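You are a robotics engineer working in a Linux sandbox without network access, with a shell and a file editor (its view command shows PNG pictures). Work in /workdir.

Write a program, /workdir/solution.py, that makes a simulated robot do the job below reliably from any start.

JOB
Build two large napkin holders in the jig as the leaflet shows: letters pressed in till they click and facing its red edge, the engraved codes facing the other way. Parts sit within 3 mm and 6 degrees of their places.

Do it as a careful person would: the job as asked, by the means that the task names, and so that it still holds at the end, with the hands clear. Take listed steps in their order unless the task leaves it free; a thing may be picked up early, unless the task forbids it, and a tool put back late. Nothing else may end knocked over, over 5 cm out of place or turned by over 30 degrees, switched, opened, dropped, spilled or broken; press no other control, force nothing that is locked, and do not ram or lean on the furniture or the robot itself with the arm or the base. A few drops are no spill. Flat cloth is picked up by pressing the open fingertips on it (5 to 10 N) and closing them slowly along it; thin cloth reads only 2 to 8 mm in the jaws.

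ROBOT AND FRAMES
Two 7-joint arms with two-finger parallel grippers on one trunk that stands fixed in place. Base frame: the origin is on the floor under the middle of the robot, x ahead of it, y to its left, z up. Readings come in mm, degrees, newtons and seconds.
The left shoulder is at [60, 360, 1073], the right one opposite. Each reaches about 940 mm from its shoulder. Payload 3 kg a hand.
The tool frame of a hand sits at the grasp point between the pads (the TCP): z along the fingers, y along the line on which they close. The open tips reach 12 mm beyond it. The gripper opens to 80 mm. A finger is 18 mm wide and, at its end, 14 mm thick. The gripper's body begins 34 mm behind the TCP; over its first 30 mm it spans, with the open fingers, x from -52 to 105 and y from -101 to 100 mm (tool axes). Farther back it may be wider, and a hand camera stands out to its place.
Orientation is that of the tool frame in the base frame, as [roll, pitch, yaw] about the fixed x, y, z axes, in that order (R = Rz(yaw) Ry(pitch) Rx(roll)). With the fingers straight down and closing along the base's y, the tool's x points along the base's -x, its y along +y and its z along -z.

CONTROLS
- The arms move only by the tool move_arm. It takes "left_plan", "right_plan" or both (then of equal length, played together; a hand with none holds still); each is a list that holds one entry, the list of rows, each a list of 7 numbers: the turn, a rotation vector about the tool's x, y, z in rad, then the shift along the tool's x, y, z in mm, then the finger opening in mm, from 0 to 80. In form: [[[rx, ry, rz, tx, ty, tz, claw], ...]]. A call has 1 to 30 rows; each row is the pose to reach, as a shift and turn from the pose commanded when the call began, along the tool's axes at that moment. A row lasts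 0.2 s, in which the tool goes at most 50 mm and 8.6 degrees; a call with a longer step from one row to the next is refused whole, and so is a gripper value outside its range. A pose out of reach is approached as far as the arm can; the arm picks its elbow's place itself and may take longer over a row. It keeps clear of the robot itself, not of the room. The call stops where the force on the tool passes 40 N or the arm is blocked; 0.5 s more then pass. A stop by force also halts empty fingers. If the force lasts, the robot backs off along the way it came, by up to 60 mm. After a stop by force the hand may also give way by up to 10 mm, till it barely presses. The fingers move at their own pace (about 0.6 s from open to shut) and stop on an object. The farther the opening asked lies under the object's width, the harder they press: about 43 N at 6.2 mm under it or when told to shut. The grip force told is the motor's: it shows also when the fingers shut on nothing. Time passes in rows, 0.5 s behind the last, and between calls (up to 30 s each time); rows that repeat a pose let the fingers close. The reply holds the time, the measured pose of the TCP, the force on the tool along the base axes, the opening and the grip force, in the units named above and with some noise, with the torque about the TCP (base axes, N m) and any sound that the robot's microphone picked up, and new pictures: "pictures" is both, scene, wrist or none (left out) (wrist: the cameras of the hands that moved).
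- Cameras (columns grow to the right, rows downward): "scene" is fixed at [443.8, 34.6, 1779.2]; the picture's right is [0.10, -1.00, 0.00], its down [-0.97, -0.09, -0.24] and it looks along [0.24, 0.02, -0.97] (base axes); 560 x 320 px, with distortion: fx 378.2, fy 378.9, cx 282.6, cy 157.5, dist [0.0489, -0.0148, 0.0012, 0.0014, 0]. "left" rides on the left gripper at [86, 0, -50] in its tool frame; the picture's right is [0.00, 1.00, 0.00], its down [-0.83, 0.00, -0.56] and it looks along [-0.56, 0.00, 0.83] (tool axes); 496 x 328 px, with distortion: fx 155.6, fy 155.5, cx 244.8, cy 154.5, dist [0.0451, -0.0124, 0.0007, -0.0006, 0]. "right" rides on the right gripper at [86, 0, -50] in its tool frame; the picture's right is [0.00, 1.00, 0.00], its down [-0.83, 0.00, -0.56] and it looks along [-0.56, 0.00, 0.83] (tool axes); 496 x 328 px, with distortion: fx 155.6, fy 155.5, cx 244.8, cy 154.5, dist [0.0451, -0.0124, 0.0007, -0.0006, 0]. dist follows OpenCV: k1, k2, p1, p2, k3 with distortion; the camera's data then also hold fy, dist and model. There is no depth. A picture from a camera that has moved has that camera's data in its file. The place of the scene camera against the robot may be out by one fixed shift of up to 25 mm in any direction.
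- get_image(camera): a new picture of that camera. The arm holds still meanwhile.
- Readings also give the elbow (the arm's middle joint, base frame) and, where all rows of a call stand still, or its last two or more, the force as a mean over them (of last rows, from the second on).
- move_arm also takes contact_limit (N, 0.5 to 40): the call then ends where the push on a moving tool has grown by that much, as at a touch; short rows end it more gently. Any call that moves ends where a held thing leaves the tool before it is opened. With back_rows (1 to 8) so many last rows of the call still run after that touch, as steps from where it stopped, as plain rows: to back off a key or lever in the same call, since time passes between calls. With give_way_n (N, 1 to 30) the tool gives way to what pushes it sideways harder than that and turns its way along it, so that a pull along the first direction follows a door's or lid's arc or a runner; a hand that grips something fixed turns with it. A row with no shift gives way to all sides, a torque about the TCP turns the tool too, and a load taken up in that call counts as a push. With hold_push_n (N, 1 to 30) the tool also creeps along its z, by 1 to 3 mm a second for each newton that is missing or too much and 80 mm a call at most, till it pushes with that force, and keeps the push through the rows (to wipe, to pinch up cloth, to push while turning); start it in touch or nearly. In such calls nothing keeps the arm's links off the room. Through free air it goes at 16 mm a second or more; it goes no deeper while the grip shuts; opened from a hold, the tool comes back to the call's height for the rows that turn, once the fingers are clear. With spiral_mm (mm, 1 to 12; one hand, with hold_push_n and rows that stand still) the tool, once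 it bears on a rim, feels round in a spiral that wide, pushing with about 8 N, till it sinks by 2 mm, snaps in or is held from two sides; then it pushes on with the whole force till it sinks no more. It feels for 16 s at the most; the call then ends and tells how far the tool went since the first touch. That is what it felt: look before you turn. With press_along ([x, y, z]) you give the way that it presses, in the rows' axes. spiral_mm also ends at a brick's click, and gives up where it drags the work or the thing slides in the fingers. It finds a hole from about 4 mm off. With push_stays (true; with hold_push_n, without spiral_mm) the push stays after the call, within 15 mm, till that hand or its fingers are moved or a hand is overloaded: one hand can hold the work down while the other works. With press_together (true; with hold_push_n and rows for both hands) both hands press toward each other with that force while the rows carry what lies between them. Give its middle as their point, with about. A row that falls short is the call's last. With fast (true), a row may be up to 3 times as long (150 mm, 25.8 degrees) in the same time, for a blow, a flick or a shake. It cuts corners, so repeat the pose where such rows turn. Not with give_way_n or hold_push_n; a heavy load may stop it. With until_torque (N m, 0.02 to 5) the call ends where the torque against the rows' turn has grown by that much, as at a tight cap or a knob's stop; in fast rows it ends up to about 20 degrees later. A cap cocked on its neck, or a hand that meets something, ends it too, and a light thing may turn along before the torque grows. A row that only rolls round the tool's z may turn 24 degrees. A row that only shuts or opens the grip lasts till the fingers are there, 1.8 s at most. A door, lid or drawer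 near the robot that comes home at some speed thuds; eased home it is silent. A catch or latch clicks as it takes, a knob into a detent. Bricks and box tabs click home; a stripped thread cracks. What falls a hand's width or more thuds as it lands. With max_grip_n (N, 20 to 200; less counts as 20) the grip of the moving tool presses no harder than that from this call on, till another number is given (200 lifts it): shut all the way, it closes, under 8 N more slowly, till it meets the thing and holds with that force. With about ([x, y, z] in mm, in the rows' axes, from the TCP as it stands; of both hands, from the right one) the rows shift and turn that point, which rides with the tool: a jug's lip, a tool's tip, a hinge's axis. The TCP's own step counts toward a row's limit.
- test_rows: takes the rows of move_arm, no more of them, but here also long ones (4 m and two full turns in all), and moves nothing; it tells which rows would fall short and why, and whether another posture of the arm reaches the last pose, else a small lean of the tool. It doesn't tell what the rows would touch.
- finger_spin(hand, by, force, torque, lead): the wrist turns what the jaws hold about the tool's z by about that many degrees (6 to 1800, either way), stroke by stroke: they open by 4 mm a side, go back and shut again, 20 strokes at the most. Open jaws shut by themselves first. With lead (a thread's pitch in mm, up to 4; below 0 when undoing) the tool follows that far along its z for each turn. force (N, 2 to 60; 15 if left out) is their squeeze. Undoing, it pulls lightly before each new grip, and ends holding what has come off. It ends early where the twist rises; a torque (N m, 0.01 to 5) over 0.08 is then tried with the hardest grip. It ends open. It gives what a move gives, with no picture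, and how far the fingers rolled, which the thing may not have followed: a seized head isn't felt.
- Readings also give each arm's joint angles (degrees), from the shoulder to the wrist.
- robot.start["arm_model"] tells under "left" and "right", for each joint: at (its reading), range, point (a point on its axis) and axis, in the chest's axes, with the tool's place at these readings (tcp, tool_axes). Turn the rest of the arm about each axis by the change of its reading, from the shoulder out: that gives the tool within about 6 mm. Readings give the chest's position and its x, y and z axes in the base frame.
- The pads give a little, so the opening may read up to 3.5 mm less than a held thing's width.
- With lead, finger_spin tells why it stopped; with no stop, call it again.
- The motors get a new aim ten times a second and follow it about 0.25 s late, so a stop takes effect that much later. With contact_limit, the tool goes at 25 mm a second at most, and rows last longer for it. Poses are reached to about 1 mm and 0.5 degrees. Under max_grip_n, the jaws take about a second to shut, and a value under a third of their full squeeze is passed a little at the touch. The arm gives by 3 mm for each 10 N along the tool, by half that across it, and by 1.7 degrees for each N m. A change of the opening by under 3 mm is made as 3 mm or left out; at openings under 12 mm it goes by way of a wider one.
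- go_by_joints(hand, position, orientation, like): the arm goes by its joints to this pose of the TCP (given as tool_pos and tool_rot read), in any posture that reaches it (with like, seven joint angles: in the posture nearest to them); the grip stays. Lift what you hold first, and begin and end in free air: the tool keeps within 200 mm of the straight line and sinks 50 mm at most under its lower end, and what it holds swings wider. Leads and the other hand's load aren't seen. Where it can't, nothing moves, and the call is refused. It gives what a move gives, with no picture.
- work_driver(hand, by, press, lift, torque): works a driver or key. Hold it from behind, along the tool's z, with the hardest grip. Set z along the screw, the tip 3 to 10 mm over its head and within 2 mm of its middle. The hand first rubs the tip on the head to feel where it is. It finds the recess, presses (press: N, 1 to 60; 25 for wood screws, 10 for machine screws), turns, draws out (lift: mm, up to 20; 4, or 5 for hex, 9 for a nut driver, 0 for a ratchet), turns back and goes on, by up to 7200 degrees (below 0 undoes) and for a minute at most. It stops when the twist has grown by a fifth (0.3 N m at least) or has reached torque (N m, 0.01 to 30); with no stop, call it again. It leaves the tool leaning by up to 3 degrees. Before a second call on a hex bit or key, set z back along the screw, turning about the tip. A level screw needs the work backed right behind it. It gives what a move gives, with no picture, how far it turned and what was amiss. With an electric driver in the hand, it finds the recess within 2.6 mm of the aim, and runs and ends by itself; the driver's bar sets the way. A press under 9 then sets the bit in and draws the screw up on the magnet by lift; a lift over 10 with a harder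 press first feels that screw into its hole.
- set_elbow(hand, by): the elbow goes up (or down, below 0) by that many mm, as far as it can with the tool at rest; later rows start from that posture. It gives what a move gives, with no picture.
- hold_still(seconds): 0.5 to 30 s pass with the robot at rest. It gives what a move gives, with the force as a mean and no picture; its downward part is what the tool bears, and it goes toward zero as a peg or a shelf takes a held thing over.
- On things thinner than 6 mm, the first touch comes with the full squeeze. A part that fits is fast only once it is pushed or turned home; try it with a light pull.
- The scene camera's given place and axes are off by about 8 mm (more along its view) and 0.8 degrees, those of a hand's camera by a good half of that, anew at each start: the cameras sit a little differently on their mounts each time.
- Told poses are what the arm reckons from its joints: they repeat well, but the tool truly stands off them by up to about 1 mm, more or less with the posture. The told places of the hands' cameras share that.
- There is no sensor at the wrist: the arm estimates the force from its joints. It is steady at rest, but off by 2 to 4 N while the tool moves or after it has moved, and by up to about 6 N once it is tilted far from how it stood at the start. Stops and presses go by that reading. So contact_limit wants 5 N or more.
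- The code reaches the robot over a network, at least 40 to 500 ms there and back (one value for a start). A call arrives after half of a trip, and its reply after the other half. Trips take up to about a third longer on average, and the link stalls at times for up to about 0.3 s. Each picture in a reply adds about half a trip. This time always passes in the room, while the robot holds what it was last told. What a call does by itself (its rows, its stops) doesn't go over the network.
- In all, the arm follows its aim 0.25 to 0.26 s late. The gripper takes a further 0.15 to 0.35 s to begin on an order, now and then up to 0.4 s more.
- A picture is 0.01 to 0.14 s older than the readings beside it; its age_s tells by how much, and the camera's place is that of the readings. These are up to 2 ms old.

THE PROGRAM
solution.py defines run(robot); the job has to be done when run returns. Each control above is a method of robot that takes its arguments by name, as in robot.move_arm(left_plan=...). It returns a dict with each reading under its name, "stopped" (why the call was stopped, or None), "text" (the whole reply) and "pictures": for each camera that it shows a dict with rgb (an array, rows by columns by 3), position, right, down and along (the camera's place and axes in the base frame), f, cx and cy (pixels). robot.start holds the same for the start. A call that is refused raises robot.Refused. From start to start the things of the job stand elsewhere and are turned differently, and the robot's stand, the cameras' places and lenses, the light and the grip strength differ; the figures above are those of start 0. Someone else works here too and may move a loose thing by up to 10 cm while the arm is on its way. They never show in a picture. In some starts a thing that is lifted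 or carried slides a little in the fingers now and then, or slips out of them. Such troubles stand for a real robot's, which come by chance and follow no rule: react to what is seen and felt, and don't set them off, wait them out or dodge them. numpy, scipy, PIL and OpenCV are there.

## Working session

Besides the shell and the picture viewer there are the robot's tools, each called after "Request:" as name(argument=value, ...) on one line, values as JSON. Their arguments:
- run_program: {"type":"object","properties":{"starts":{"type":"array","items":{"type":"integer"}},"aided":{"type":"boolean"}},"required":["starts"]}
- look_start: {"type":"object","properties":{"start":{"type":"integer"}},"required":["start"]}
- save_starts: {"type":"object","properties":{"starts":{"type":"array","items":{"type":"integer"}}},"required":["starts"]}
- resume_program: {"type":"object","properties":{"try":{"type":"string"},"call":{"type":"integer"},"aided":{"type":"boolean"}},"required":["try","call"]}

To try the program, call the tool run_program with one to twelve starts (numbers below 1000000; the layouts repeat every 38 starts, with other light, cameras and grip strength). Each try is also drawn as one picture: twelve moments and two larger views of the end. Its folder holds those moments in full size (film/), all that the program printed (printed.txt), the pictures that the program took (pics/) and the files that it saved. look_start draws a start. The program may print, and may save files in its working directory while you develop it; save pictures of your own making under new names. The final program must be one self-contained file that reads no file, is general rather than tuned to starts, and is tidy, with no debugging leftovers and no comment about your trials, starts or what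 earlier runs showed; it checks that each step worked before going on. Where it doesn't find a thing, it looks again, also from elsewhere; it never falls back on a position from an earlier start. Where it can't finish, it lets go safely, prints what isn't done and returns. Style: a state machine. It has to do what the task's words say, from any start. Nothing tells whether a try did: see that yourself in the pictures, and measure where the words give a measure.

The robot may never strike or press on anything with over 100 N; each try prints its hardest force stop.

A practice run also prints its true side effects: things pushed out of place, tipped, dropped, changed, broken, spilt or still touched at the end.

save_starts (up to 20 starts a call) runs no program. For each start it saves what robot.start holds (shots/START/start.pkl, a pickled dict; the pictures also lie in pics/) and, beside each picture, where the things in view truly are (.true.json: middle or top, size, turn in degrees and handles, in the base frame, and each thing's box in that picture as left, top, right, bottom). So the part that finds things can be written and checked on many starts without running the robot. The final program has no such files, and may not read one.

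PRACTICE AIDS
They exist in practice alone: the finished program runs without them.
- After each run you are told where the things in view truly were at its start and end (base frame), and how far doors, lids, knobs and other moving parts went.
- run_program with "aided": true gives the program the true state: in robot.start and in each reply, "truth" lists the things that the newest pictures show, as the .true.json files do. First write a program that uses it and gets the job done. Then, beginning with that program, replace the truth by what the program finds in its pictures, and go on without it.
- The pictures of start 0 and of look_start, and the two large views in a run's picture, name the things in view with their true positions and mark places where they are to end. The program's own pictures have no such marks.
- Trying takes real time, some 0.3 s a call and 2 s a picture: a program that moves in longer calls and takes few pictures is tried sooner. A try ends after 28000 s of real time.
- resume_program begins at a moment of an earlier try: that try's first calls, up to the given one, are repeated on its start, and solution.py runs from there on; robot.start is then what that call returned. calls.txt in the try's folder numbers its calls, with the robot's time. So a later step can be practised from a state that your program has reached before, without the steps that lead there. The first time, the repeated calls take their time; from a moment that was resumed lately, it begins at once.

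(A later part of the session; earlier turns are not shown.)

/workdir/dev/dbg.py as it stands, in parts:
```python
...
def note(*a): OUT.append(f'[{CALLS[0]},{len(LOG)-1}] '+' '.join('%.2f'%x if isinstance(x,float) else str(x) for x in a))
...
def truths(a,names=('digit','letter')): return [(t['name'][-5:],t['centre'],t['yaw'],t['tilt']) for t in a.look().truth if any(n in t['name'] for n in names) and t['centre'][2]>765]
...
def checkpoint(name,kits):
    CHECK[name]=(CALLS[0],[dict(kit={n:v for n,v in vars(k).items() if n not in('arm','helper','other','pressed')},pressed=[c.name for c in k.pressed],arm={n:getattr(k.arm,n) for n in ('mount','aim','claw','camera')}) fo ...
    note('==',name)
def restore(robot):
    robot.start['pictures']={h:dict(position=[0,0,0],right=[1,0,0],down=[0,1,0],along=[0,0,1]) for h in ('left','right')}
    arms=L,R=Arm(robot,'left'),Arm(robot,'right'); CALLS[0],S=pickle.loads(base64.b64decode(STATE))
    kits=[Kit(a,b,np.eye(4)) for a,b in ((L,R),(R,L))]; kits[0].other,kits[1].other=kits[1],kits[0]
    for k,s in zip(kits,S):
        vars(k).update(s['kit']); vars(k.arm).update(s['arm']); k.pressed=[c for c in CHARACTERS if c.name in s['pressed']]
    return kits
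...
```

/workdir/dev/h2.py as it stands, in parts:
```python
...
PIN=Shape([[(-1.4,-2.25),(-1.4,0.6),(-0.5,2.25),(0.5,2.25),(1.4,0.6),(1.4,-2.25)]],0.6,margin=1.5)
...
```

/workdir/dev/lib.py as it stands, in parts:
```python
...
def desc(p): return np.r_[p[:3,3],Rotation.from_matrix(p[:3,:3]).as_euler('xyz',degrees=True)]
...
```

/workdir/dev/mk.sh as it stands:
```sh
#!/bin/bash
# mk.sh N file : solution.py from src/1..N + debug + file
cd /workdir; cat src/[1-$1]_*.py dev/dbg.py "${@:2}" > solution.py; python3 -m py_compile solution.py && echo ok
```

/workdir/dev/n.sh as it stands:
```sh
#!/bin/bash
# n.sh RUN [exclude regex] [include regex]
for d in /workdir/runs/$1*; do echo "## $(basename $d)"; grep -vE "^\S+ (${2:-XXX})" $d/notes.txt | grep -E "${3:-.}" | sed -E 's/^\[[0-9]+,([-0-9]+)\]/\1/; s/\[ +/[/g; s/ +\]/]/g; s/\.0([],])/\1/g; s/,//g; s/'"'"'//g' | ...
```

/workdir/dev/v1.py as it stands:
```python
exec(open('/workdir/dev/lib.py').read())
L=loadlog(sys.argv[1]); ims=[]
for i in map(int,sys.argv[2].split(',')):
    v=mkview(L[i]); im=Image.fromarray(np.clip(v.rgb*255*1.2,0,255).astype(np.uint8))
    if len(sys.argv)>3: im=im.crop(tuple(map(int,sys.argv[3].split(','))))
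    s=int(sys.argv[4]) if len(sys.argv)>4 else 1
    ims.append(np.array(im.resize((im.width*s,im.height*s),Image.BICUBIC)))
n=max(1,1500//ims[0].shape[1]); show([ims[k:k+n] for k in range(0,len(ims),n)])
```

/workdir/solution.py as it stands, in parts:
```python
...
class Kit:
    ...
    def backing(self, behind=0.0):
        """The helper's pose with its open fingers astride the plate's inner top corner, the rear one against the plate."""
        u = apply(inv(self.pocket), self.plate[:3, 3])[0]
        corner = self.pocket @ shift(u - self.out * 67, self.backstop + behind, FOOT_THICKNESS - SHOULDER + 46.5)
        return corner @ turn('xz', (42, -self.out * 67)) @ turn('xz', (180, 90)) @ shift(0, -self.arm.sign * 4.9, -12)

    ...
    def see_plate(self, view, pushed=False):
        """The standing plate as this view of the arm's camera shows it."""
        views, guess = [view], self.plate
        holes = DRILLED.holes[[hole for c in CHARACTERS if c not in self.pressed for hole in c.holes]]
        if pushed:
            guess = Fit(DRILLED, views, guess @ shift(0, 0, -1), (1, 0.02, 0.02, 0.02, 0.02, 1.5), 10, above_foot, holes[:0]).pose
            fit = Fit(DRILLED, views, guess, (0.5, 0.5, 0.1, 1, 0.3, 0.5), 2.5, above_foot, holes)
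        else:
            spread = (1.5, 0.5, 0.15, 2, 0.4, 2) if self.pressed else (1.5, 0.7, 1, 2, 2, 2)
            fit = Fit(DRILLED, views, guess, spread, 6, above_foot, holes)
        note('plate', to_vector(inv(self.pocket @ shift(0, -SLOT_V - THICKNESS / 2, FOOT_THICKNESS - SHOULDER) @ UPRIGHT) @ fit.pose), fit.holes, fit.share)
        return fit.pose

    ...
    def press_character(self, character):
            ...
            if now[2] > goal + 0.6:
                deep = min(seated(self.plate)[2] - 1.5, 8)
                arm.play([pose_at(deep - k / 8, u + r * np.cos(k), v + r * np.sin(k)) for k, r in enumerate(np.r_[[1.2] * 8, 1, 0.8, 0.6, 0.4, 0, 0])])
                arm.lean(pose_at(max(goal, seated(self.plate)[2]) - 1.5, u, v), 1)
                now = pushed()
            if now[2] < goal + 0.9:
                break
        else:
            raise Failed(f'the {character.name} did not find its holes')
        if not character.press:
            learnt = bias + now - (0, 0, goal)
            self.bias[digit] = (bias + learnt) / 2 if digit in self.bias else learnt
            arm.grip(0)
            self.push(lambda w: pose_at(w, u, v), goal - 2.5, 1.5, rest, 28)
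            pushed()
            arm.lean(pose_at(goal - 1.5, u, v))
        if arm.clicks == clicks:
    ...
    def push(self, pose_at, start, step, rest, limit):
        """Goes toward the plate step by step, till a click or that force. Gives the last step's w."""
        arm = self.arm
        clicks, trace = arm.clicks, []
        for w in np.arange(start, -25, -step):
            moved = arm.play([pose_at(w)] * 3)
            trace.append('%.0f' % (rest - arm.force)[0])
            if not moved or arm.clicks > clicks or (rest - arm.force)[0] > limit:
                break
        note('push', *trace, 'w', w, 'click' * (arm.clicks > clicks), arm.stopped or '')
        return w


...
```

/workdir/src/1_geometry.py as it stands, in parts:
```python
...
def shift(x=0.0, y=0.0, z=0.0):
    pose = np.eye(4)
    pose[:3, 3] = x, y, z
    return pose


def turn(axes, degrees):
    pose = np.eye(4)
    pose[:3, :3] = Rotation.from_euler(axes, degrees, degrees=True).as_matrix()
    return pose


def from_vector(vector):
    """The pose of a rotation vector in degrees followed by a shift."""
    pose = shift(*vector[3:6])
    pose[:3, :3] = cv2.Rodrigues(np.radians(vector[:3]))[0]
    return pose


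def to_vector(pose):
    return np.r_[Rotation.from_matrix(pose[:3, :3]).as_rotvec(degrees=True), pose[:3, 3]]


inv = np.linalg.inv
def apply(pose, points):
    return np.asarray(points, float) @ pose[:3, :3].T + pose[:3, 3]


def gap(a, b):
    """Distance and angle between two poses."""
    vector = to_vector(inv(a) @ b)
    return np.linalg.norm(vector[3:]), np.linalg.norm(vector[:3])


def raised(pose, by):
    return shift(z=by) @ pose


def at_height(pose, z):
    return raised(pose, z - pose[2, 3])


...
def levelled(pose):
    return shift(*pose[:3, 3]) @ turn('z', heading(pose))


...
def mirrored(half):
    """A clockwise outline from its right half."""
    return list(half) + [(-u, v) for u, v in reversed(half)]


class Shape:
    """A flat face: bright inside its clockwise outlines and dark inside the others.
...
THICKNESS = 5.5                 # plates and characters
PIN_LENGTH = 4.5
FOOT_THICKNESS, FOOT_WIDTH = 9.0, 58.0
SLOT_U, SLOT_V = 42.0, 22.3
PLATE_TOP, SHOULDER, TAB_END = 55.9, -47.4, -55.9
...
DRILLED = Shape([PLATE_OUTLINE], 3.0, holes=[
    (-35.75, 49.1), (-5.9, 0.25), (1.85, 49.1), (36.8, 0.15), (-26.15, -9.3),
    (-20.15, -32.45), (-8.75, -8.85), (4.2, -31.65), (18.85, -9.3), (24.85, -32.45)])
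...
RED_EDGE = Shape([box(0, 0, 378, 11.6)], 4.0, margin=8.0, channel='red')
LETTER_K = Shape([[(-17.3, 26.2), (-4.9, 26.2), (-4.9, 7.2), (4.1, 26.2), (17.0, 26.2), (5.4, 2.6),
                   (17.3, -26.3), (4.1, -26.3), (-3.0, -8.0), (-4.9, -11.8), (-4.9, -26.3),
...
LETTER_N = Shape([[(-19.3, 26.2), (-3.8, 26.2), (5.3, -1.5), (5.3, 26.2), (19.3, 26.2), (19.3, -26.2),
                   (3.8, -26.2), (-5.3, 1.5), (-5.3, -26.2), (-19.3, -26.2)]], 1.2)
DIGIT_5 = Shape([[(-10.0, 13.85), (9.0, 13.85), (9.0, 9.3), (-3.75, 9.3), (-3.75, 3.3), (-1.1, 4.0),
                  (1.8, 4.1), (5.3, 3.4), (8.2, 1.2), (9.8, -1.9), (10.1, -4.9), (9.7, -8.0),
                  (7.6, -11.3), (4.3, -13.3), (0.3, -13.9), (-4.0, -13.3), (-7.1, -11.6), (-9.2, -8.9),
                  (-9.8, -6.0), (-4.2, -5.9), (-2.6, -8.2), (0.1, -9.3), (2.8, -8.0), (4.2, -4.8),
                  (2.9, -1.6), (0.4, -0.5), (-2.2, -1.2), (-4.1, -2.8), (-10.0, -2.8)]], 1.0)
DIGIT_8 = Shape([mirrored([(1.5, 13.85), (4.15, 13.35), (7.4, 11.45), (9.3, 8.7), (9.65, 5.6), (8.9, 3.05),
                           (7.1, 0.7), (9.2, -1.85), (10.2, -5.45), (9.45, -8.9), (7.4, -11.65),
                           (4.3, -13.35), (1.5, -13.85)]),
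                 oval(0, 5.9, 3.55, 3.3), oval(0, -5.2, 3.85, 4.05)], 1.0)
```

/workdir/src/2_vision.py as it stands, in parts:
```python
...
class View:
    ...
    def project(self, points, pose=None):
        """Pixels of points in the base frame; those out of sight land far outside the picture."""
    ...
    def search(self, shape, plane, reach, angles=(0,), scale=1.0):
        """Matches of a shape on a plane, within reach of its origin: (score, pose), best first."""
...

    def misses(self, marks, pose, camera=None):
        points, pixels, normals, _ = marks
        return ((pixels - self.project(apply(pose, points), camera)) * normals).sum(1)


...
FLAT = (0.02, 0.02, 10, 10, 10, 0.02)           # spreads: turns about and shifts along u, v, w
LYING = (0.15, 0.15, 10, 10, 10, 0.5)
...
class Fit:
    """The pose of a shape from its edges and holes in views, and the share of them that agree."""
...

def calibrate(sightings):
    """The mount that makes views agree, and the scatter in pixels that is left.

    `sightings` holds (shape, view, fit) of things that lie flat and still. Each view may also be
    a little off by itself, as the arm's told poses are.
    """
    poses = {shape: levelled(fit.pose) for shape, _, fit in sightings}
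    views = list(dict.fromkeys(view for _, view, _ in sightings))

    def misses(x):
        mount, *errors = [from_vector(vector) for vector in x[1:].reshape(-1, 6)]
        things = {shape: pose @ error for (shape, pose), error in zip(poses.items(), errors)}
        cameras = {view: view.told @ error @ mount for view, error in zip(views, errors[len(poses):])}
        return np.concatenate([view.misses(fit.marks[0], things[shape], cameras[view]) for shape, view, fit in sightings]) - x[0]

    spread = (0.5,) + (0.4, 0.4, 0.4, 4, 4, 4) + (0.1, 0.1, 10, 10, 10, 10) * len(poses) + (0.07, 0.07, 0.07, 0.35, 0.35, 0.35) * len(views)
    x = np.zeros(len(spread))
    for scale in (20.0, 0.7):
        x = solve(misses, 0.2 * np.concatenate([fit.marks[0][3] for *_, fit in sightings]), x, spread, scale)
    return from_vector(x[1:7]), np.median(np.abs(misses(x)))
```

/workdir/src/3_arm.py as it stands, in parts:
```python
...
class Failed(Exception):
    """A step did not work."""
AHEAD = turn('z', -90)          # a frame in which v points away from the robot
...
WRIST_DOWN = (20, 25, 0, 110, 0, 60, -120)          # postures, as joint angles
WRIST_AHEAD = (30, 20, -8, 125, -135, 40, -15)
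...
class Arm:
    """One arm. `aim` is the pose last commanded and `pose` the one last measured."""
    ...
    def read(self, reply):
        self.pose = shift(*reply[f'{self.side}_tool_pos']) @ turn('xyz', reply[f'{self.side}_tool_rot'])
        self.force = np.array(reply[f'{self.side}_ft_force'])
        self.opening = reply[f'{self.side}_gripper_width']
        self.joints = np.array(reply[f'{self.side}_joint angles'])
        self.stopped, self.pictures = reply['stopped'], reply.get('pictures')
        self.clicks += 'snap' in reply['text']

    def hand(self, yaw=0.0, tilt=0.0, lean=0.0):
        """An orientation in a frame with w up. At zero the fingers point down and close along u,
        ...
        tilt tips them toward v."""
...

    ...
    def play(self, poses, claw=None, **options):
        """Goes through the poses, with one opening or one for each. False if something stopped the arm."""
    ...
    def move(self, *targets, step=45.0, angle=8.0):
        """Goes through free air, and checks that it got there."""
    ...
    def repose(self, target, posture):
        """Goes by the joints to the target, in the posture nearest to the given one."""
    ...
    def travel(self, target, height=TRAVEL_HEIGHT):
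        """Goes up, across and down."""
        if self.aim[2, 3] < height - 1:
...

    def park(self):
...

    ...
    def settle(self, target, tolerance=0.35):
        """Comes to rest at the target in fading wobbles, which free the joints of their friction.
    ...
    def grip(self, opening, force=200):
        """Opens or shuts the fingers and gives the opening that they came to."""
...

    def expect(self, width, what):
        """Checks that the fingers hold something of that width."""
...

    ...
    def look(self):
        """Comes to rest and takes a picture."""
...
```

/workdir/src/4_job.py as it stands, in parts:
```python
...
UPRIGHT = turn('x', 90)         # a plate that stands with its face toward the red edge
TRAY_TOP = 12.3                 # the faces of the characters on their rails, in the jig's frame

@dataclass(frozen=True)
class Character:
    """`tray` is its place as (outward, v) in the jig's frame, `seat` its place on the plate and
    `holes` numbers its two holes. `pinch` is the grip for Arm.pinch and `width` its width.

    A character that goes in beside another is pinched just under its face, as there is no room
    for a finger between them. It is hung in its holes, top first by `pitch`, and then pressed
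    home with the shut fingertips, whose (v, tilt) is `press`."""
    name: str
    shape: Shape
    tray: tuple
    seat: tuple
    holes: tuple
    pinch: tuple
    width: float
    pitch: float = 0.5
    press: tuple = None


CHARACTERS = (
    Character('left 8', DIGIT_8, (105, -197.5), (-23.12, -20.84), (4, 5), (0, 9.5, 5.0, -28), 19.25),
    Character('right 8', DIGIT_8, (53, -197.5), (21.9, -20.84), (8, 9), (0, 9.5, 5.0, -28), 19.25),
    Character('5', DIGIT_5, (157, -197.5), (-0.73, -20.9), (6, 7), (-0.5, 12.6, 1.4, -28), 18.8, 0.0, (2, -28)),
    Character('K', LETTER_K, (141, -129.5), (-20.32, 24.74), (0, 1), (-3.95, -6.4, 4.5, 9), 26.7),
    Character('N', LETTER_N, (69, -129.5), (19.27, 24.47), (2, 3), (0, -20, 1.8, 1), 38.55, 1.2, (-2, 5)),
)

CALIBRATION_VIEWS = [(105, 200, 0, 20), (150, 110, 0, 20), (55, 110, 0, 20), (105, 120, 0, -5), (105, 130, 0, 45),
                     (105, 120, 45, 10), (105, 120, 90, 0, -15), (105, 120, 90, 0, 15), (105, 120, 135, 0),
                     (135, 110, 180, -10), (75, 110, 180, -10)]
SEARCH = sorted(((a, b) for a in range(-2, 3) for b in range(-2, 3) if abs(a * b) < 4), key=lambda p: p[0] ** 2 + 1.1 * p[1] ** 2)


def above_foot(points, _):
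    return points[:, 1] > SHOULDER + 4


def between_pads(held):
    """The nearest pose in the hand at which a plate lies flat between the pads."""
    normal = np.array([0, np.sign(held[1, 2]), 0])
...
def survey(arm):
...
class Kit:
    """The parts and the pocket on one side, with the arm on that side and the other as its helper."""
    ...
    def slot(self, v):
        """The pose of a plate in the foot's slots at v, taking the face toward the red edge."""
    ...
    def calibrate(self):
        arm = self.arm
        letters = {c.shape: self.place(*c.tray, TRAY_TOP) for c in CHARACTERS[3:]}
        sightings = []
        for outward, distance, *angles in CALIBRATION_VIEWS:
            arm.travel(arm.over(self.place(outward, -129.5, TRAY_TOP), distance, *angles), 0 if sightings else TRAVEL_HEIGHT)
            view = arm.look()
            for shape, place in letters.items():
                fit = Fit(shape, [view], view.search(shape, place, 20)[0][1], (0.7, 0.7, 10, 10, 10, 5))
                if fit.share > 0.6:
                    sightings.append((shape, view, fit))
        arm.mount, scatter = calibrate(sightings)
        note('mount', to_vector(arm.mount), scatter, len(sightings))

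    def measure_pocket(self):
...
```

```bash
cd /workdir && cp -r src src_old_0030 && python3 - <<'E'
import re
s=open('src/4_job.py').read()
i=s.index('@dataclass(frozen=True)'); j=s.index('CALIBRATION_VIEWS')
s=s[:i]+'''@dataclass(frozen=True)
class Character:
    """`tray` is its place as (outward, v) in the jig's frame, `seat` its place on the plate and
    `holes` numbers its two holes, the upper one first. `pinch` is the grip for Arm.pinch and
    `width` its width. `top` is the stretch of u over which its top is level.

    There is no room for a finger between two characters. So one that goes in `beside` the one
    before it is pinched just under its face, hung in its holes, with its top and its right side
    ahead by the angles `askew`, and then pressed home with a fingertip."""
    name: str
    shape: Shape
    tray: tuple
    seat: tuple
    holes: tuple
    pinch: tuple
    width: float
    top: tuple
    askew: tuple
    beside: bool

    @property
    def digit(self):
        return self.pinch[3] < 0

    @property
    def pin(self):
        """The frame of the upper pin's middle."""
        return shift(*DRILLED.holes[self.holes[0], :2] - self.seat, -THICKNESS - PIN_LENGTH / 2)


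CHARACTERS = (
    Character('left 8', DIGIT_8, (105, -197.5), (-23.12, -20.84), (4, 5), (0, 8.8, 4.6, -28), 19.25, (-3, 3), (0.5, 0), False),
    Character('5', DIGIT_5, (157, -197.5), (-0.73, -20.9), (6, 7), (-0.5, 12.6, 2.3, -28), 18.8, (-5, 6), (1.5, 4), True),
    Character('right 8', DIGIT_8, (53, -197.5), (21.9, -20.84), (8, 9), (0, 7.7, 3.3, -28), 19.25, (-1, 4), (1, 3), True),
    Character('K', LETTER_K, (141, -129.5), (-20.32, 24.74), (0, 1), (-3.95, -6.4, 4.5, 9), 26.7, (6, 15), (1, 0), False),
    Character('N', LETTER_N, (69, -129.5), (19.27, 24.47), (2, 3), (0, -20, 2.2, 1), 38.55, (-14, -5), (2, 1.5), True),
)

'''+s[j:]
s=s.replace('''        arm.mount, scatter = calibrate(sightings)
        note('mount', to_vector(arm.mount), scatter, len(sightings))
''','''        arm.mount, poses, scatter = calibrate(sightings)
        note('mount', to_vector(arm.mount), scatter, len(sightings))
        arm.grip(0)
        arm.travel(raised(poses[LETTER_N], 20) @ arm.pinch(0, 0, 0, 3), 0)
        height = self.touch(poses[LETTER_N], 0, 3)[2, 3]
        arm.grip(80)
        arm.mount, poses, scatter = calibrate(sightings, height)
        note('mount', to_vector(arm.mount), scatter, len(sightings))

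    def touch(self, place, v, tilt):
        """The pose of a level face, at the height at which the shut fingertips feel it."""
        arm = self.arm
        tips = arm.pinch(0, v, 0, tilt)
        arm.move(raised(place, 3) @ tips)
        height = (arm.lean(raised(place, -2.5) @ tips, 1) @ inv(tips))[2, 3]
        note('touch', height - place[2, 3], arm.force)
        arm.move(raised(place, 8) @ tips)
        return at_height(place, height)
''')
open('src/4_job.py','w').write(s)
s=open('src/2_vision.py').read()
s=s.replace('''def calibrate(sightings):
    """The mount that makes views agree, and the scatter in pixels that is left.

    `sightings` holds (shape, view, fit) of things that lie flat and still. Each view may also be
    a little off by itself, as the arm's told poses are.
    """
    poses = {shape: levelled(fit.pose) for shape, _, fit in sightings}
''','''def calibrate(sightings, height=None):
    """The mount that makes views agree, the things' poses and the scatter in pixels that is left.

    `sightings` holds (shape, view, fit) of things that lie flat and still, at that height if it is
    known. Each view may also be a little off by itself, as the arm's told poses are.
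    """
    poses = {shape: at_height(levelled(fit.pose), height or fit.pose[2, 3]) for shape, _, fit in sightings}
''').replace("(0.1, 0.1, 10, 10, 10, 10) * len(poses)","(0.1, 0.1, 10, 10, 10, 0.1 if height else 10) * len(poses)").replace('''    return from_vector(x[1:7]), np.median(np.abs(misses(x)))''','''    mount, *errors = [from_vector(vector) for vector in x[1:].reshape(-1, 6)]
    return mount, {shape: pose @ error for (shape, pose), error in zip(poses.items(), errors)}, np.median(np.abs(misses(x)))''')
s=s.replace('''    def misses(self, marks, pose, camera=None):''','''    def rear_edge(self, pose, span, v):
        """How far out along w the rear edge of a dark top wall is seen from where the pose puts it."""
        w = np.arange(-6, 8, 0.1)
        points = [[(u, v, x - THICKNESS) for x in w] for u in np.linspace(*span, 9)]
        pixels = self.project(apply(pose, points))
        profile = np.median(map_coordinates(self.light, [pixels[..., 1], pixels[..., 0]], order=1), 0)
        fall = -gaussian_filter1d(np.sqrt(profile), 3, order=1, mode='nearest')
        dark_after = np.array([profile[k + 8:k + 35].mean() for k in range(len(w) - 35)])
        return w[np.argmax(fall[:-35] / (dark_after + 0.02))]

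    def misses(self, marks, pose, camera=None):''')
open('src/2_vision.py','w').write(s)
s=open('src/1_geometry.py').read()
s=s.replace('''LETTER_K = Shape(''','''PIN = Shape([mirrored([(0.5, 2.25), (1.4, 0.6), (1.4, -2.25)])], 0.6, margin=1.5)
LETTER_K = Shape(''',1)
open('src/1_geometry.py','w').write(s)
E
cat > src/5_chars.py <<'E'

    # ------------------------------------------------------------ the characters

    def backing(self, behind=0.0):
        """The helper's pose with its open fingers astride the plate's inner top corner, the rear one against the plate."""
        u = apply(inv(self.pocket), self.plate[:3, 3])[0]
        corner = self.pocket @ shift(u - self.out * 67, self.backstop + behind, FOOT_THICKNESS - SHOULDER + 46.5)
        return corner @ turn('xz', (42, -self.out * 67)) @ turn('xz', (180, 90)) @ shift(0, -self.arm.sign * 4.9, -12)

    def standby(self):
        return shift(0, self.out * 120, 90) @ self.backing()

    def ready_helper(self):
        helper = self.helper
        self.backstop = THICKNESS / 2 - SLOT_V - 1.0
        helper.grip(16)
        helper.travel(shift(*at_height(self.standby(), 980)[:3, 3]) @ AHEAD @ shift(0, -100) @ helper.hand(270), 960)
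        helper.travel(self.standby(), 930)

    def dismiss_helper(self):
        helper = self.helper
        helper.travel(shift(*at_height(self.standby(), 980)[:3, 3]) @ AHEAD @ shift(0, -100) @ helper.hand(270), 960)
        helper.park()

    def back_plate(self):
        near = self.backing(4)
        self.helper.move(shift(0, self.out * 25, 45) @ near, near @ shift(0, 0, -20))
        self.helper.move(near, self.backing(), step=2)
        for _ in range(0 if self.pressed else 3):
            self.plate = self.see_plate(self.arm.look())
            lean = to_vector(inv(self.slot(-SLOT_V)) @ self.plate)[0]
            self.backstop += 1.65 * (min(lean, 2.5) - 0.3) if lean > 0.7 else -1.5
            self.helper.move(self.backing(), step=1)
            if lean > 0.7:
                break

    def free_plate(self):
        near = self.backing(3)
        self.helper.move(near, near @ shift(0, 0, -20), shift(0, self.out * 25, 45) @ near, self.standby())

    def turn_over(self, orientation, posture):
        """Turns the hand to that orientation over the tray, where the wrist has room for it."""
        arm = self.arm
        for place in ((70, -140, 170), (90, -180, 190), (40, -110, 200), (110, -220, 170)):
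            at = self.place(*place)[:3, 3]
            arm.move(shift(*at - arm.aim[:3, 3]) @ arm.aim)
            try:
                return arm.repose(shift(*at - orientation[:3, 3]) @ orientation, posture)
            except arm.robot.Refused:
                note('refused', place)
        raise Failed(f'the {arm.side} wrist found no way to turn over')

    def see_plate(self, view):
        """The standing plate as this view of the arm's camera shows it."""
        holes = DRILLED.holes[[hole for c in CHARACTERS if c not in self.pressed for hole in c.holes]]
        spread = (1.5, 0.5, 0.15, 2, 0.4, 2) if self.pressed else (1.5, 0.7, 1, 2, 2, 2)
        fit = Fit(DRILLED, [view], self.plate, spread, 6, above_foot, holes)
        note('plate', to_vector(inv(self.pocket @ shift(0, -SLOT_V - THICKNESS / 2, FOOT_THICKNESS - SHOULDER) @ UPRIGHT) @ fit.pose), fit.holes, fit.share)
        return fit.pose

    def pick(self, character):
        """Takes the character from its rails."""
        arm, shape = self.arm, character.shape
        _, v, _, tilt = character.pinch
        pinch = arm.pinch(*character.pinch)
        camera = apply(pinch, (86, 0, -50))
        place = self.place(*character.tray, TRAY_TOP)
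        arm.grip(0)
        views = []
        for spot in ((0, 32, 62), (0, 75, 62)) if character.digit else ((0, 0, 125), (0, 45, 110)):
            arm.travel(place @ shift(*(spot - camera)) @ pinch, 0 if views else 870)
            views.append(arm.look())
            if len(views) == 1:
                score, pose = views[0].search(shape, place, 12, range(-24, 25, 6), 2.0)[0]
                place = Fit(shape, views, pose, FLAT).pose
        fit = Fit(shape, views, place, LYING[:5] + (2,))
        note(character.name, desc(inv(self.place(*character.tray, TRAY_TOP)) @ fit.pose), score, fit.share)
        if fit.share < 0.55:
            raise Failed(f'the {character.name} is not on its rails')
        place = self.touch(levelled(fit.pose), 0 if character.digit else max(v, -15), tilt)
        arm.grip(character.width + (17 if shape is LETTER_K else 11))
        arm.move(raised(place, 8) @ pinch)
        arm.settle(place @ pinch, (0.35, 0.35, 0.2))
        arm.grip(character.width - 0.55)
        error = to_vector(pinch @ inv(arm.pose) @ place)
        arm.grip(0, 20)
        note('grip', error, arm.opening, arm.robot.gf[arm.side])
        arm.expect(character.width, character.name)
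        self.held = inv(pinch) @ shift(0, *error[4:])
        arm.move(raised(arm.aim, 30), step=15)

    def put_back(self, character):
        """Lays the held character on its rails."""
        arm = self.arm
        place = self.place(*character.tray, TRAY_TOP) @ inv(self.held)
        arm.travel(raised(place, 8), 870)
        arm.lean(raised(place, 0.3), 1)
        arm.grip(character.width + 9)
        arm.move(raised(arm.aim, 30))

    def check_hold(self, character, view):
        """Checks that the character is where it was gripped, and gives how far it is off along u."""
        arm = self.arm
        arm.expect(character.width, character.name)
        pose = arm.pose @ self.held
        if character.digit:
            pose = pose @ character.pin @ turn('x', -90)
            quality, seen = view.search(PIN, pose, 5, (0,), 5.0)[0]
        else:
            fit = Fit(character.shape, [view], pose, FLAT, 10)
            quality, seen = fit.share, fit.pose
        error = to_vector(inv(pose) @ seen)
        note('in hand', error[2:5], quality, arm.opening)
        if quality < 0.4 or np.abs(error[2:5]).max() > 1.5:
            raise Failed(f'the {character.name} has slid in the fingers')
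        return error[3]

    def presented(self, character, w, u=0.0, v=0.0):
        """The arm's pose with the held character's face that far from the plate at its upper pin."""
        pitch, yaw = character.askew
        askew = character.pin @ turn('xy', (-pitch, yaw)) @ inv(character.pin)
        return self.plate @ shift(*character.seat) @ shift(u, v, w) @ askew @ inv(self.held)

    def press_character(self, character):
        """Takes the held character to the plate and presses it in till it clicks."""
        arm = self.arm
        self.turn_over(self.presented(character, 70), WRIST_AHEAD)
        arm.move(self.presented(character, 70))
        self.plate = self.see_plate(arm.look())
        arm.move(self.presented(character, 50))
        self.back_plate()
        clicks = arm.clicks
        for u, v in OFFSETS(character):
            arm.move(self.presented(character, 30), step=8)
            view = arm.look()
            u -= self.check_hold(character, view)
            self.plate = self.see_plate(view)

            def pose_at(w):
                return self.presented(character, w, u, v)

            arm.grip(0, 20 if character.beside else 200)
            arm.settle(pose_at(12.5), 0.3)
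            note('before', u, v, truths(arm)[-1:])
            rest = arm.force
            arm.lean(pose_at(8.5), 1)
            if not character.beside:
                self.push(pose_at, 6.5, rest, 26)
            elif self.hang(character, pose_at, rest):
                self.press_home(character, rest)
                break
            if arm.clicks > clicks:
                arm.lean(pose_at(5.5))
                arm.grip(character.width + 9)
                break
            arm.move(pose_at(14), step=3)
        else:
            raise Failed(f'the {character.name} did not find its holes')
        arm.move(shift(*12 * self.plate[:3, 2]) @ arm.aim, step=3)
        if arm.clicks == clicks:
            raise Failed(f'the {character.name} did not click')
        self.pressed.append(character)

    def hang(self, character, pose_at, rest):
        """Pushes the held character lightly. True if it is then deep enough to stay in its holes."""
        arm, w = self.arm, 8.0
        other = CHARACTERS[CHARACTERS.index(character) - 1]
        for limit in (4, 9):
            w = self.push(pose_at, w - 1.5, rest, limit)
            view = arm.look()
            pose = arm.pose @ self.held
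            slid = view.rear_edge(pose, character.top, character.shape.half[1])
            plate = shift(*(pose @ shift(*character.pin[:2, 3]))[:3, 3] - (pose_at(7) @ self.held @ shift(*character.pin[:2, 3]))[:3, 3]) @ self.plate
            edges = [view.rear_edge(plate @ shift(*c.seat, THICKNESS), c.top, c.shape.half[1]) for c in (character, other)]
            note('hang', w, (rest - arm.force)[0], 'slid', slid, 'edges', *edges, 'gap', edges[0] - edges[1], [t for t in view.truth if 'drilled' in t['name']][:0])
            if edges[0] - edges[1] < 2.5 and abs(slid) < 1.5:
                return True
        return False

    def press_home(self, character, rest):
        """Lets go of the hung character and at once presses on it with the right fingertip."""
        arm, out = self.arm, self.plate[:3, 2]
        opening = character.width + 4.5
        tilt = character.pinch[3] if character.digit else 5
        tips = self.plate @ shift(*character.seat) @ shift(4, 1.5) @ turn('y', 4) @ arm.pinch(-opening / 2 - 13, 0, 0, tilt)

        def pose_at(w):
            return shift(*w * out) @ tips

        back = shift(*out * (12 - apply(inv(self.plate), apply(arm.aim, (9 if character.digit else -9, 0, 12)))[2])) @ arm.aim
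        t = arm.robot.t
        arm.play([arm.aim, back, back, pose_at(12), pose_at(12), pose_at(7), pose_at(5.5)], opening)
        note('hung', arm.robot.t - t, arm.opening)
        self.push(pose_at, 4, rest, 32)
        arm.lean(pose_at(5.5), 3)

    def withdraw(self):
        """Takes both hands away from the plate and turns the arm's hand down again."""
        arm = self.arm

        def back_to(w):
            return shift(*self.plate[:3, 2] * max(w - apply(inv(self.plate), arm.aim[:3, 3])[2], 0)) @ arm.aim

        arm.move(back_to(55))
        if gap(self.helper.aim, self.standby())[0] > 20:
            self.free_plate()
        arm.move(back_to(80))
        note('end', truths(arm))
        self.turn_over(AHEAD @ arm.hand(), WRIST_DOWN)

    def push(self, pose_at, start, rest, limit):
        """Goes toward the plate step by step, till a click or that force. Gives the last step's w."""
        arm = self.arm
        clicks, trace = arm.clicks, []
        for w in np.arange(start, -25, -1.5):
            moved = arm.play([pose_at(w)] * 3)
            trace.append('%.0f' % (rest - arm.force)[0])
            if not moved or arm.clicks > clicks or (rest - arm.force)[0] > limit:
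                break
        note('push', *trace, 'w', w, 'click' * (arm.clicks > clicks), arm.stopped or '')
        return w


def OFFSETS(character):
    return 1.5 * np.array(SEARCH[:5])
E
cat > dev/all.py <<'E'
def character(k,c):
    for attempt in range(3):
        try: k.pick(c)
        except Failed as e:
            note('PICK FAILED',c.name,e); k.arm.aim=k.arm.pose; k.arm.grip(60); k.arm.move(raised(k.arm.aim,40)); return
        try: k.press_character(c)
        except Failed as e: note('CHAR FAILED',c.name,e); k.arm.aim=k.arm.pose
        k.withdraw()
        if c in k.pressed or k.arm.claw>0 or k.arm.opening<5: return
        k.put_back(c)
def main(robot):
    if 'STATE' in globals(): kits=restore(robot)
    else:
        arms=L,R=Arm(robot,'left'),Arm(robot,'right')
        for a in arms: a.park(); a.grip(80)
        jig=survey(L)
        kits=Kit(L,R,jig),Kit(R,L,jig); kits[0].other,kits[1].other=kits[1],kits[0]
    S=[]
    for i,k in enumerate(kits): S+=[(f'cal{i}',k.calibrate),(f'pocket{i}',k.measure_pocket),(f'foot{i}',k.lay_foot)]
    for i,k in enumerate(kits): S+=[(f'drilled{i}',k.stand_drilled)]
    for i,k in enumerate(kits): S+=[(f'ready{i}',k.ready_helper)]+[(f'{c.name[0]}{i}',lambda k=k,c=c: character(k,c)) for c in CHARACTERS]+[(f'dismiss{i}',lambda k=k:(k.arm.park(),k.dismiss_helper()))]
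    for i,k in enumerate(kits): S+=[(f'engraved{i}',k.stand_engraved)]
    names=[n for n,_ in S]
    for n,f in S[names.index(globals().get('FROM','cal0')):]:
        checkpoint(n,kits)
        if n==globals().get('TO'): break
        f()
E
python3 - <<'E'
exec(open('/workdir/dev/lib.py').read())
# sign of yaw: right side (u>0) must go deeper
print(apply(turn('xy',(-2,4)),[(10,0,0),(0,10,0)]))
E
echo "TO='engraved0'" > dev/s.py; dev/mk.sh 5 dev/s.py dev/all.py
```

```text
[[ 9.98  0.   -0.7 ]
 [-0.02  9.99 -0.35]]
ok
```

```bash
cd /workdir && sed -i 's/@ shift(4, 1.5) @ turn/@ shift(2, 1.5) @ turn/' src/5_chars.py && dev/mk.sh 5 dev/s.py dev/all.py
```

```text
ok
```

Request:
run_program(starts=[27,9,17], aided=true)

```text
start 27: the program ran to its end; ended at 577 s after 322 calls; force stops 1, the hardest at 47 N; side effects: nh sign03 is still touched; nh plate1 is still touched; picture: runs/065_start27/film.png
truly, at the start (base frame, mm): large slotted foot middle [555.0, 320.0, 758.0], turned -90.0 degrees; large engraved plate middle [645.0, 320.0, 804.0], turned -90.0 degrees; large drilled plate middle [778.0, 320.0, 797.0], turned -90.0 degrees; large slotted foot middle [555.0, -310.0, 758.0], turned -90.0 degrees; large engraved plate middle [645.0, -310.0, 804.0], turned -90.0 degrees; large drilled plate middle [777.0, -310.0, 797.0], turned -90.0 degrees; large letter k middle [626.0, 146.0, 755.0], turned -90.0 degrees; large letter n middle [626.0, 74.0, 755.0], turned -90.0 degrees; large digit eight middle [558.0, 110.0, 755.0], turned -90.0 degrees; large digit five middle [558.0, 162.0, 755.0], turned -90.0 degrees; large digit eight middle [558.0, 58.0, 755.0], turned -90.0 degrees; large letter k middle [626.0, -136.0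, 755.0], turned -90.0 degrees; large letter n middle [626.0, -64.0, 755.0], turned -90.0 degrees; large digit eight middle [558.0, -48.0, 755.0], turned -90.0 degrees; large digit five middle [558.0, -152.0, 755.0], turned -90.0 degrees; large digit eight middle [558.0, -100.0, 755.0], turned -90.0 degrees
truly, at the end (base frame, mm): large slotted foot middle [755.0, 100.0, 753.0], turned -90.0 degrees; large engraved plate middle [645.0, 320.0, 804.0], turned -90.0 degrees; large drilled plate middle [733.0, -91.0, 805.0], turned -90.0 degrees; large slotted foot middle [755.0, -90.0, 753.0], turned -90.0 degrees; large engraved plate middle [645.0, -310.0, 804.0], turned -90.0 degrees; large drilled plate middle [730.0, 101.0, 805.0], turned -90.0 degrees; large letter k middle [626.0, 146.0, 755.0], turned -90.0 degrees; large letter n middle [626.0, 74.0, 755.0], turned -90.0 degrees; large digit eight middle [728.0, 124.0, 785.0], turned -90.0 degrees; large digit five middle [684.0, 99.0, 782.0], turned -87.0 degrees; large letter k middle [626.0, -136.0, 755.0], turned -90.0 degrees; large letter n middle [626.0, -64.0, 755.0], turned -90.0 degrees; large digit eight middle [558.0, -48.0, 755.0], turned -90.0 degrees; large digit five middle [558.0, -152.0, 755.0], turned -90.0 degrees; large digit eight middle [558.0, -100.0, 755.0], turned -90.0 degrees; napkin holder leaflet middle [985.0, -1.0, 873.0], turned -85.0 degrees
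[322,60]   ! move_arm stopped in row 2 (right hand): the force on the tool passed its limit at 47 N (the readings are from after the stop); the commanded pose is now the measured one
[322,60] MOVE FAILED target [ 729.11  -93.55  949.94 -180.    -42.     66.81] at [733.9  19.4 869.5 179.8 -42.5  66.5] q [22.1 45.3  8.2 89.7 62.4 22.6 85.5]
[322,60] FAILED the right arm did not get to its pose (stopped in row 2 (right hand): the force on the tool passed its limit at 47 N (the readings are from after the stop); the commanded pose is now t

start 9: the program ran to its end; ended at 369 s after 207 calls; force stops 0; side effects: nh plate0 is still touched; picture: runs/065_start9/film.png
truly, at the start (base frame, mm): large slotted foot middle [505.0, 220.0, 758.0], turned -90.0 degrees; large engraved plate middle [595.0, 220.0, 804.0], turned -90.0 degrees; large drilled plate middle [728.0, 220.0, 797.0], turned -90.0 degrees; large slotted foot middle [505.0, -410.0, 758.0], turned -90.0 degrees; large engraved plate middle [595.0, -410.0, 804.0], turned -90.0 degrees; large drilled plate middle [728.0, -410.0, 797.0], turned -90.0 degrees; large letter k middle [576.0, 46.0, 755.0], turned -90.0 degrees; large letter n middle [576.0, -26.0, 755.0], turned -90.0 degrees; large digit eight middle [508.0, 10.0, 755.0], turned -90.0 degrees; large digit five middle [508.0, 62.0, 755.0], turned -90.0 degrees; large digit eight middle [508.0, -42.0, 755.0], turned -90.0 degrees; large letter k middle [576.0, -236.0, 755.0], turned -90.0 degrees; large letter n middle [576.0, -164.0, 755.0], turned -90.0 degrees; large digit eight middle [508.0, -148.0, 755.0], turned -90.0 degrees; large digit five middle [508.0, -252.0, 755.0], turned -90.0 degrees; large digit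 eight middle [508.0, -200.0, 755.0], turned -90.0 degrees
truly, at the end (base frame, mm): large slotted foot middle [706.0, 0.0, 753.0], turned -90.0 degrees; large engraved plate middle [595.0, 220.0, 804.0], turned -90.0 degrees; large drilled plate middle [602.0, 0.0, 947.0], turned -90.0 degrees; large slotted foot middle [706.0, -190.0, 753.0], turned -90.0 degrees; large engraved plate middle [595.0, -410.0, 804.0], turned -90.0 degrees; large drilled plate middle [683.0, 0.0, 805.0], turned -90.0 degrees; large letter k middle [576.0, 46.0, 755.0], turned -90.0 degrees; large letter n middle [576.0, -26.0, 755.0], turned -90.0 degrees; large digit eight middle [508.0, 10.0, 755.0], turned -90.0 degrees; large digit five middle [508.0, 62.0, 755.0], turned -90.0 degrees; large digit eight middle [508.0, -42.0, 755.0], turned -90.0 degrees; large letter k middle [576.0, -236.0, 755.0], turned -90.0 degrees; large letter n middle [576.0, -164.0, 755.0], turned -90.0 degrees; large digit eight middle [508.0, -148.0, 755.0], turned -90.0 degrees; large digit five middle [508.0, -252.0, 755.0], turned -90.0 degrees; large digit eight middle [508.0, -200.0, 755.0], turned -90.0 degrees
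[207,45]   ! move_arm the left forearm leant on something, up to 100 N | stopped in row 2 (left hand): the arm was blocked; the commanded pose is now the measured one
[207,45] MOVE FAILED target [596.19  42.12 883.64 163.2  -89.83  17.36] at [ 595.3   41.9  890.8 -131.9  -89.8  -47.7] q [ 108.4   98.5  -60.8  123.4   64.   -27.7 -133.4]
[207,45] FAILED the left arm did not get to its pose (stopped in row 2 (left hand): the arm was blocked; the commanded pose is now the measured one)

start 17: the program ran to its end; ended at 1070 s after 602 calls; force stops 0; side effects: nh sign14 is still touched; picture: runs/065_start17/film.png
truly, at the start (base frame, mm): large slotted foot middle [655.0, 370.0, 758.0], turned -90.0 degrees; large engraved plate middle [745.0, 370.0, 804.0], turned -90.0 degrees; large drilled plate middle [878.0, 370.0, 797.0], turned -90.0 degrees; large slotted foot middle [655.0, -260.0, 758.0], turned -90.0 degrees; large engraved plate middle [745.0, -260.0, 804.0], turned -90.0 degrees; large drilled plate middle [878.0, -260.0, 797.0], turned -90.0 degrees; large letter k middle [726.0, 196.0, 755.0], turned -90.0 degrees; large letter n middle [726.0, 124.0, 755.0], turned -90.0 degrees; large digit eight middle [658.0, 160.0, 755.0], turned -90.0 degrees; large digit five middle [658.0, 212.0, 755.0], turned -90.0 degrees; large digit eight middle [658.0, 108.0, 755.0], turned -90.0 degrees; large letter k middle [726.0, -86.0, 755.0], turned -90.0 degrees; large letter n middle [726.0, -14.0, 755.0], turned -90.0 degrees; large digit eight middle [658.0, 2.0, 755.0], turned -90.0 degrees; large digit five middle [658.0, -102.0, 755.0], turned -90.0 degrees; large digit eight middle [658.0, -50.0, 755.0], turned -90.0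 degrees
truly, at the end (base frame, mm): large slotted foot middle [855.0, 150.0, 753.0], turned -90.0 degrees; large engraved plate middle [745.0, 370.0, 804.0], turned -90.0 degrees; large drilled plate middle [832.0, -40.0, 805.0], turned -90.0 degrees; large slotted foot middle [855.0, -40.0, 753.0], turned -90.0 degrees; large engraved plate middle [745.0, -260.0, 804.0], turned -90.0 degrees; large drilled plate middle [833.0, 151.0, 805.0], turned -90.0 degrees; large letter k middle [829.0, 171.0, 830.0], turned -90.0 degrees; large letter n middle [829.0, 132.0, 830.0], turned -90.0 degrees; large digit eight middle [829.0, 174.0, 785.0], turned -90.0 degrees; large digit five middle [785.0, 149.0, 745.0], turned -89.0 degrees; large digit eight middle [829.0, 129.0, 785.0], turned -90.0 degrees; large letter k middle [726.0, -86.0, 755.0], turned -90.0 degrees; large letter n middle [726.0, -14.0, 755.0], turned -90.0 degrees; large digit eight middle [658.0, 2.0, 755.0], turned -90.0 degrees; large digit five middle [658.0, -102.0, 755.0], turned -90.0 degrees; large digit eight middle [684.0, -31.0, 856.0], turned -90.0 degrees
[602,97] off [ 0.1   0.1  -0.    0.59 15.43 53.44]
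[602,97] MOVE FAILED target [715.19 -15.47 919.01 180.    27.9    0.  ] at [ 690.7  -30.9  871.5 -179.9   27.8    0. ] q [  20.3   71.7   11.8   31.4    0.9  102.5 -153.4]
[602,97] FAILED the right arm did not get to its pose (out of reach)
```

```bash
cd /workdir && W=200 dev/n.sh 065_start27 'settle' | awk '/mount/||/touch/&&NR<30; /== ready0/,0' | head -70; W=200 dev/n.sh 065_start17 'settle' | awk '/== 50/,/== ready1/' | grep -vE '^\S+ (grip|touch)'
```

```text
11 mount [-0.03 -0.14 0.09 3.56 -2.82 4.16] 0.09 22
11 touch -0.86 [-1.5 2.8 3.8]
11 mount [-0.03 -0.14 0.09 3.59 -3.13 4.87] 0.09 22
29 mount [0.37 0.19 0.6 -2.11 0.05 -12.06] 0.10 22
29 touch -0.06 [-1.8 -0.8 4.5]
29 mount [0.37 0.19 0.6 -2.12 0.05 -12.02] 0.10 22
50 == ready0
50 == l0
52 left 8 [0.99 0.06 0.23 0.06 -0. 0.14] 0.93 0.95
52 touch 0.03 [-1.1 1.8 4.8]
52 grip [-0.1 -0.09 0.2 0.31 0.17 -0.18] 17.90 20.50
53 plate [0.34 0.17 0.01 0.52 0.16 -1.] 10 0.33
54 plate [2.14 0.41 -0.22 0.3 0.83 1.35] 10 0.56
55 in hand [0. 0. 0.2] 0.91 17.60
55 plate [0.2 0.2 -0.21 0.37 0.68 -0.25] 9 0.56
56 before 0.00 0.00 [(eight [723 123 785] -90 90)]
56 push 1 3 5 9 11 14 15 w -2.50 click 
57 end [(eight [728 122 785] -90 94)]
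57 == 50
59 5 [0.82 -0.39 -0.28 -0.02 0.03 -0.03] 0.92 0.94
59 touch 0.25 [-1.7 3.3 9.]
59 grip [-0.2 -0.09 -0.08 0.03 -0.23 -0.05] 17.60 19.70
60 plate [3.21 0.01 -0.1 0.93 0.57 2.91] 7 0.68
60 off [-0.24 0.2 -0.07 1.9 5.24 -9.41]
60 off [-0.61 0.4 0.01 2.12 5.4 -9.07]
60 MOVE FAILED target [729.11 26.45 859.94 -180. -42. 66.81] at [732.3 20.2 868.1 179.4 -42.4 66.8] q [22.4 45.5 8.2 89.7 62.5 22.2 85.3]
60 CHAR FAILED 5 the right arm did not get to its pose (out of reach)
60 ! move_arm stopped in row 2 (right hand): the force on the tool passed its limit at 47 N (the readings are from after the stop); the commanded pose is now the measured one
60 MOVE FAILED target [729.11 -93.55 949.94 -180. -42. 66.81] at [733.9 19.4 869.5 179.8 -42.5 66.5] q [22.1 45.3 8.2 89.7 62.4 22.6 85.5]
60 FAILED the right arm did not get to its pose (stopped in row 2 (right hand): the force on the tool passed its limit at 47 N (the readings are from after the stop); the commanded pose is now the mea
57 == 50
59 5 [0.12 0.57 0.48 0.2 0.05 -0.25] 0.87 0.91
60 plate [-0.05 -0.02 0.08 0.94 1.93 -0.14] 7 0.68
61 in hand [-0. 0. -0.4] 0.86 17.80
61 plate [0.37 0.14 0.04 0.7 1.73 0.14] 8 0.61
62 before 0.00 0.00 [( five [821 149 785] -86 89)]
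62 push 6 w 6.50 
63 hang 6.50 5.90 slid -3.20 edges -2.20 -2.60 gap 0.40 []
63 push 7 8 10 w 2.00 
64 hang 2.00 9.90 slid -0.80 edges 0.10 -0.00 gap 0.10 []
64 hung 3.50 23.80
64 push -1 -2 -0 -1 0 2 3 7 10 12 16 19 23 25 30 32 w -18.50 
64 CHAR FAILED 5 the 5 did not click
65 end [(eight [830 173 785] -90 90)]
65 == r0
67 right 8 [0.16 1.07 1.04 0.27 -0.03 0.06] 0.91 0.87
68 plate [0.32 -0.23 0.04 0.58 1.9 -1.64] 7 0.72
69 in hand [-0. 0. 0.2] 0.88 17.90
69 plate [1.1 -0.05 0.02 0.27 1.9 -0.22] 7 0.65
70 before 0.00 0.00 [(eight [822 128 785] -87 90)]
70 push 3 6 w 5.00 
71 hang 5.00 5.50 slid -0.30 edges 0.80 -0.10 gap 0.90 []
71 hung 2.80 23.90
71 push 6 8 10 13 16 20 w -3.50 click 
72 end [(eight [830 173 785] -90 90) (eight [830 128 785] -90 90)]
72 == K0
74 K [-3.19 0.91 0.8 0. -0.06 4.72] 0.96 0.97
75 plate [-0.15 -0.15 0.19 1.03 1.18 -1.18] 3 0.97
76 in hand [-0.3 -0.02 -0.29] 0.85 25.60
76 plate [1.1 -0.26 0.15 0.57 1.19 -0.34] 3 0.62
77 before 0.02 0.00 [(eight [830 128 785] -90 91)]
77 push 2 3 6 8 10 12 14 15 17 w -5.50 click 
78 end [(ter k [829 171 830] -90 90) (eight [829 174 785] -90 90) (eight [829 129 785] -90 90)]
78 == N0
80 N [-0.32 0.64 1.12 0.12 -0.11 -0.44] 0.98 0.97
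81 plate [-0.31 -0.94 0.3 -0.02 1.43 -0.16] 1 0.97
82 in hand [0.04 -0.06 -0.37] 0.83 37.40
82 plate [0.3 -0.35 0.15 -0.27 1.83 -0.01] 1 0.79
83 before 0.06 0.00 [(eight [829 129 785] -90 90)]
83 push -1 0 4 5 w 2.00 
84 hang 2.00 5.00 slid 1.80 edges 2.90 0.40 gap 2.50 []
84 push 8 10 w -1.00 
85 hang -1.00 10.10 slid 2.00 edges 3.10 0.10 gap 3.00 []
86 in hand [-0.26 0.04 -1.61] 0.74 37.40
86 CHAR FAILED N the N has slid in the fingers
87 end [(ter k [829 171 830] -91 90) (ter n [764 132 830] -89 90) (eight [830 174 785] -91 90) (eight [829 129 785] -91 90)]
89 N [-0.33 0.41 0.9 0.13 -0.12 0.18] 0.98 0.97
90 plate [-0.48 -1.28 0.28 -0.49 1.54 -0.59] 1 0.95
91 in hand [-0.39 0.07 -0.19] 0.87 37.60
91 plate [0.56 -0.82 0.15 -0.57 1.84 -0.44] 1 0.79
92 before -0.07 0.00 [(eight [829 129 785] -91 90)]
92 push 2 4 w 5.00 
93 hang 5.00 4.30 slid 0.60 edges 1.80 0.90 gap 0.90 []
93 hung 2.20 42.50
93 push 6 8 10 10 14 17 20 20 w -6.50 click 
94 end [(ter k [829 171 830] -90 90) (ter n [829 132 830] -90 90) (eight [829 174 785] -90 90) (eight [829 129 785] -90 90)]
94 == dismiss0
94 == ready1
```

```bash
cd /workdir && python3 dev/v1.py 065_start17 61,62,63,64,71,84,85,93 150,130,350,260 3
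```

```text
(no output)
```

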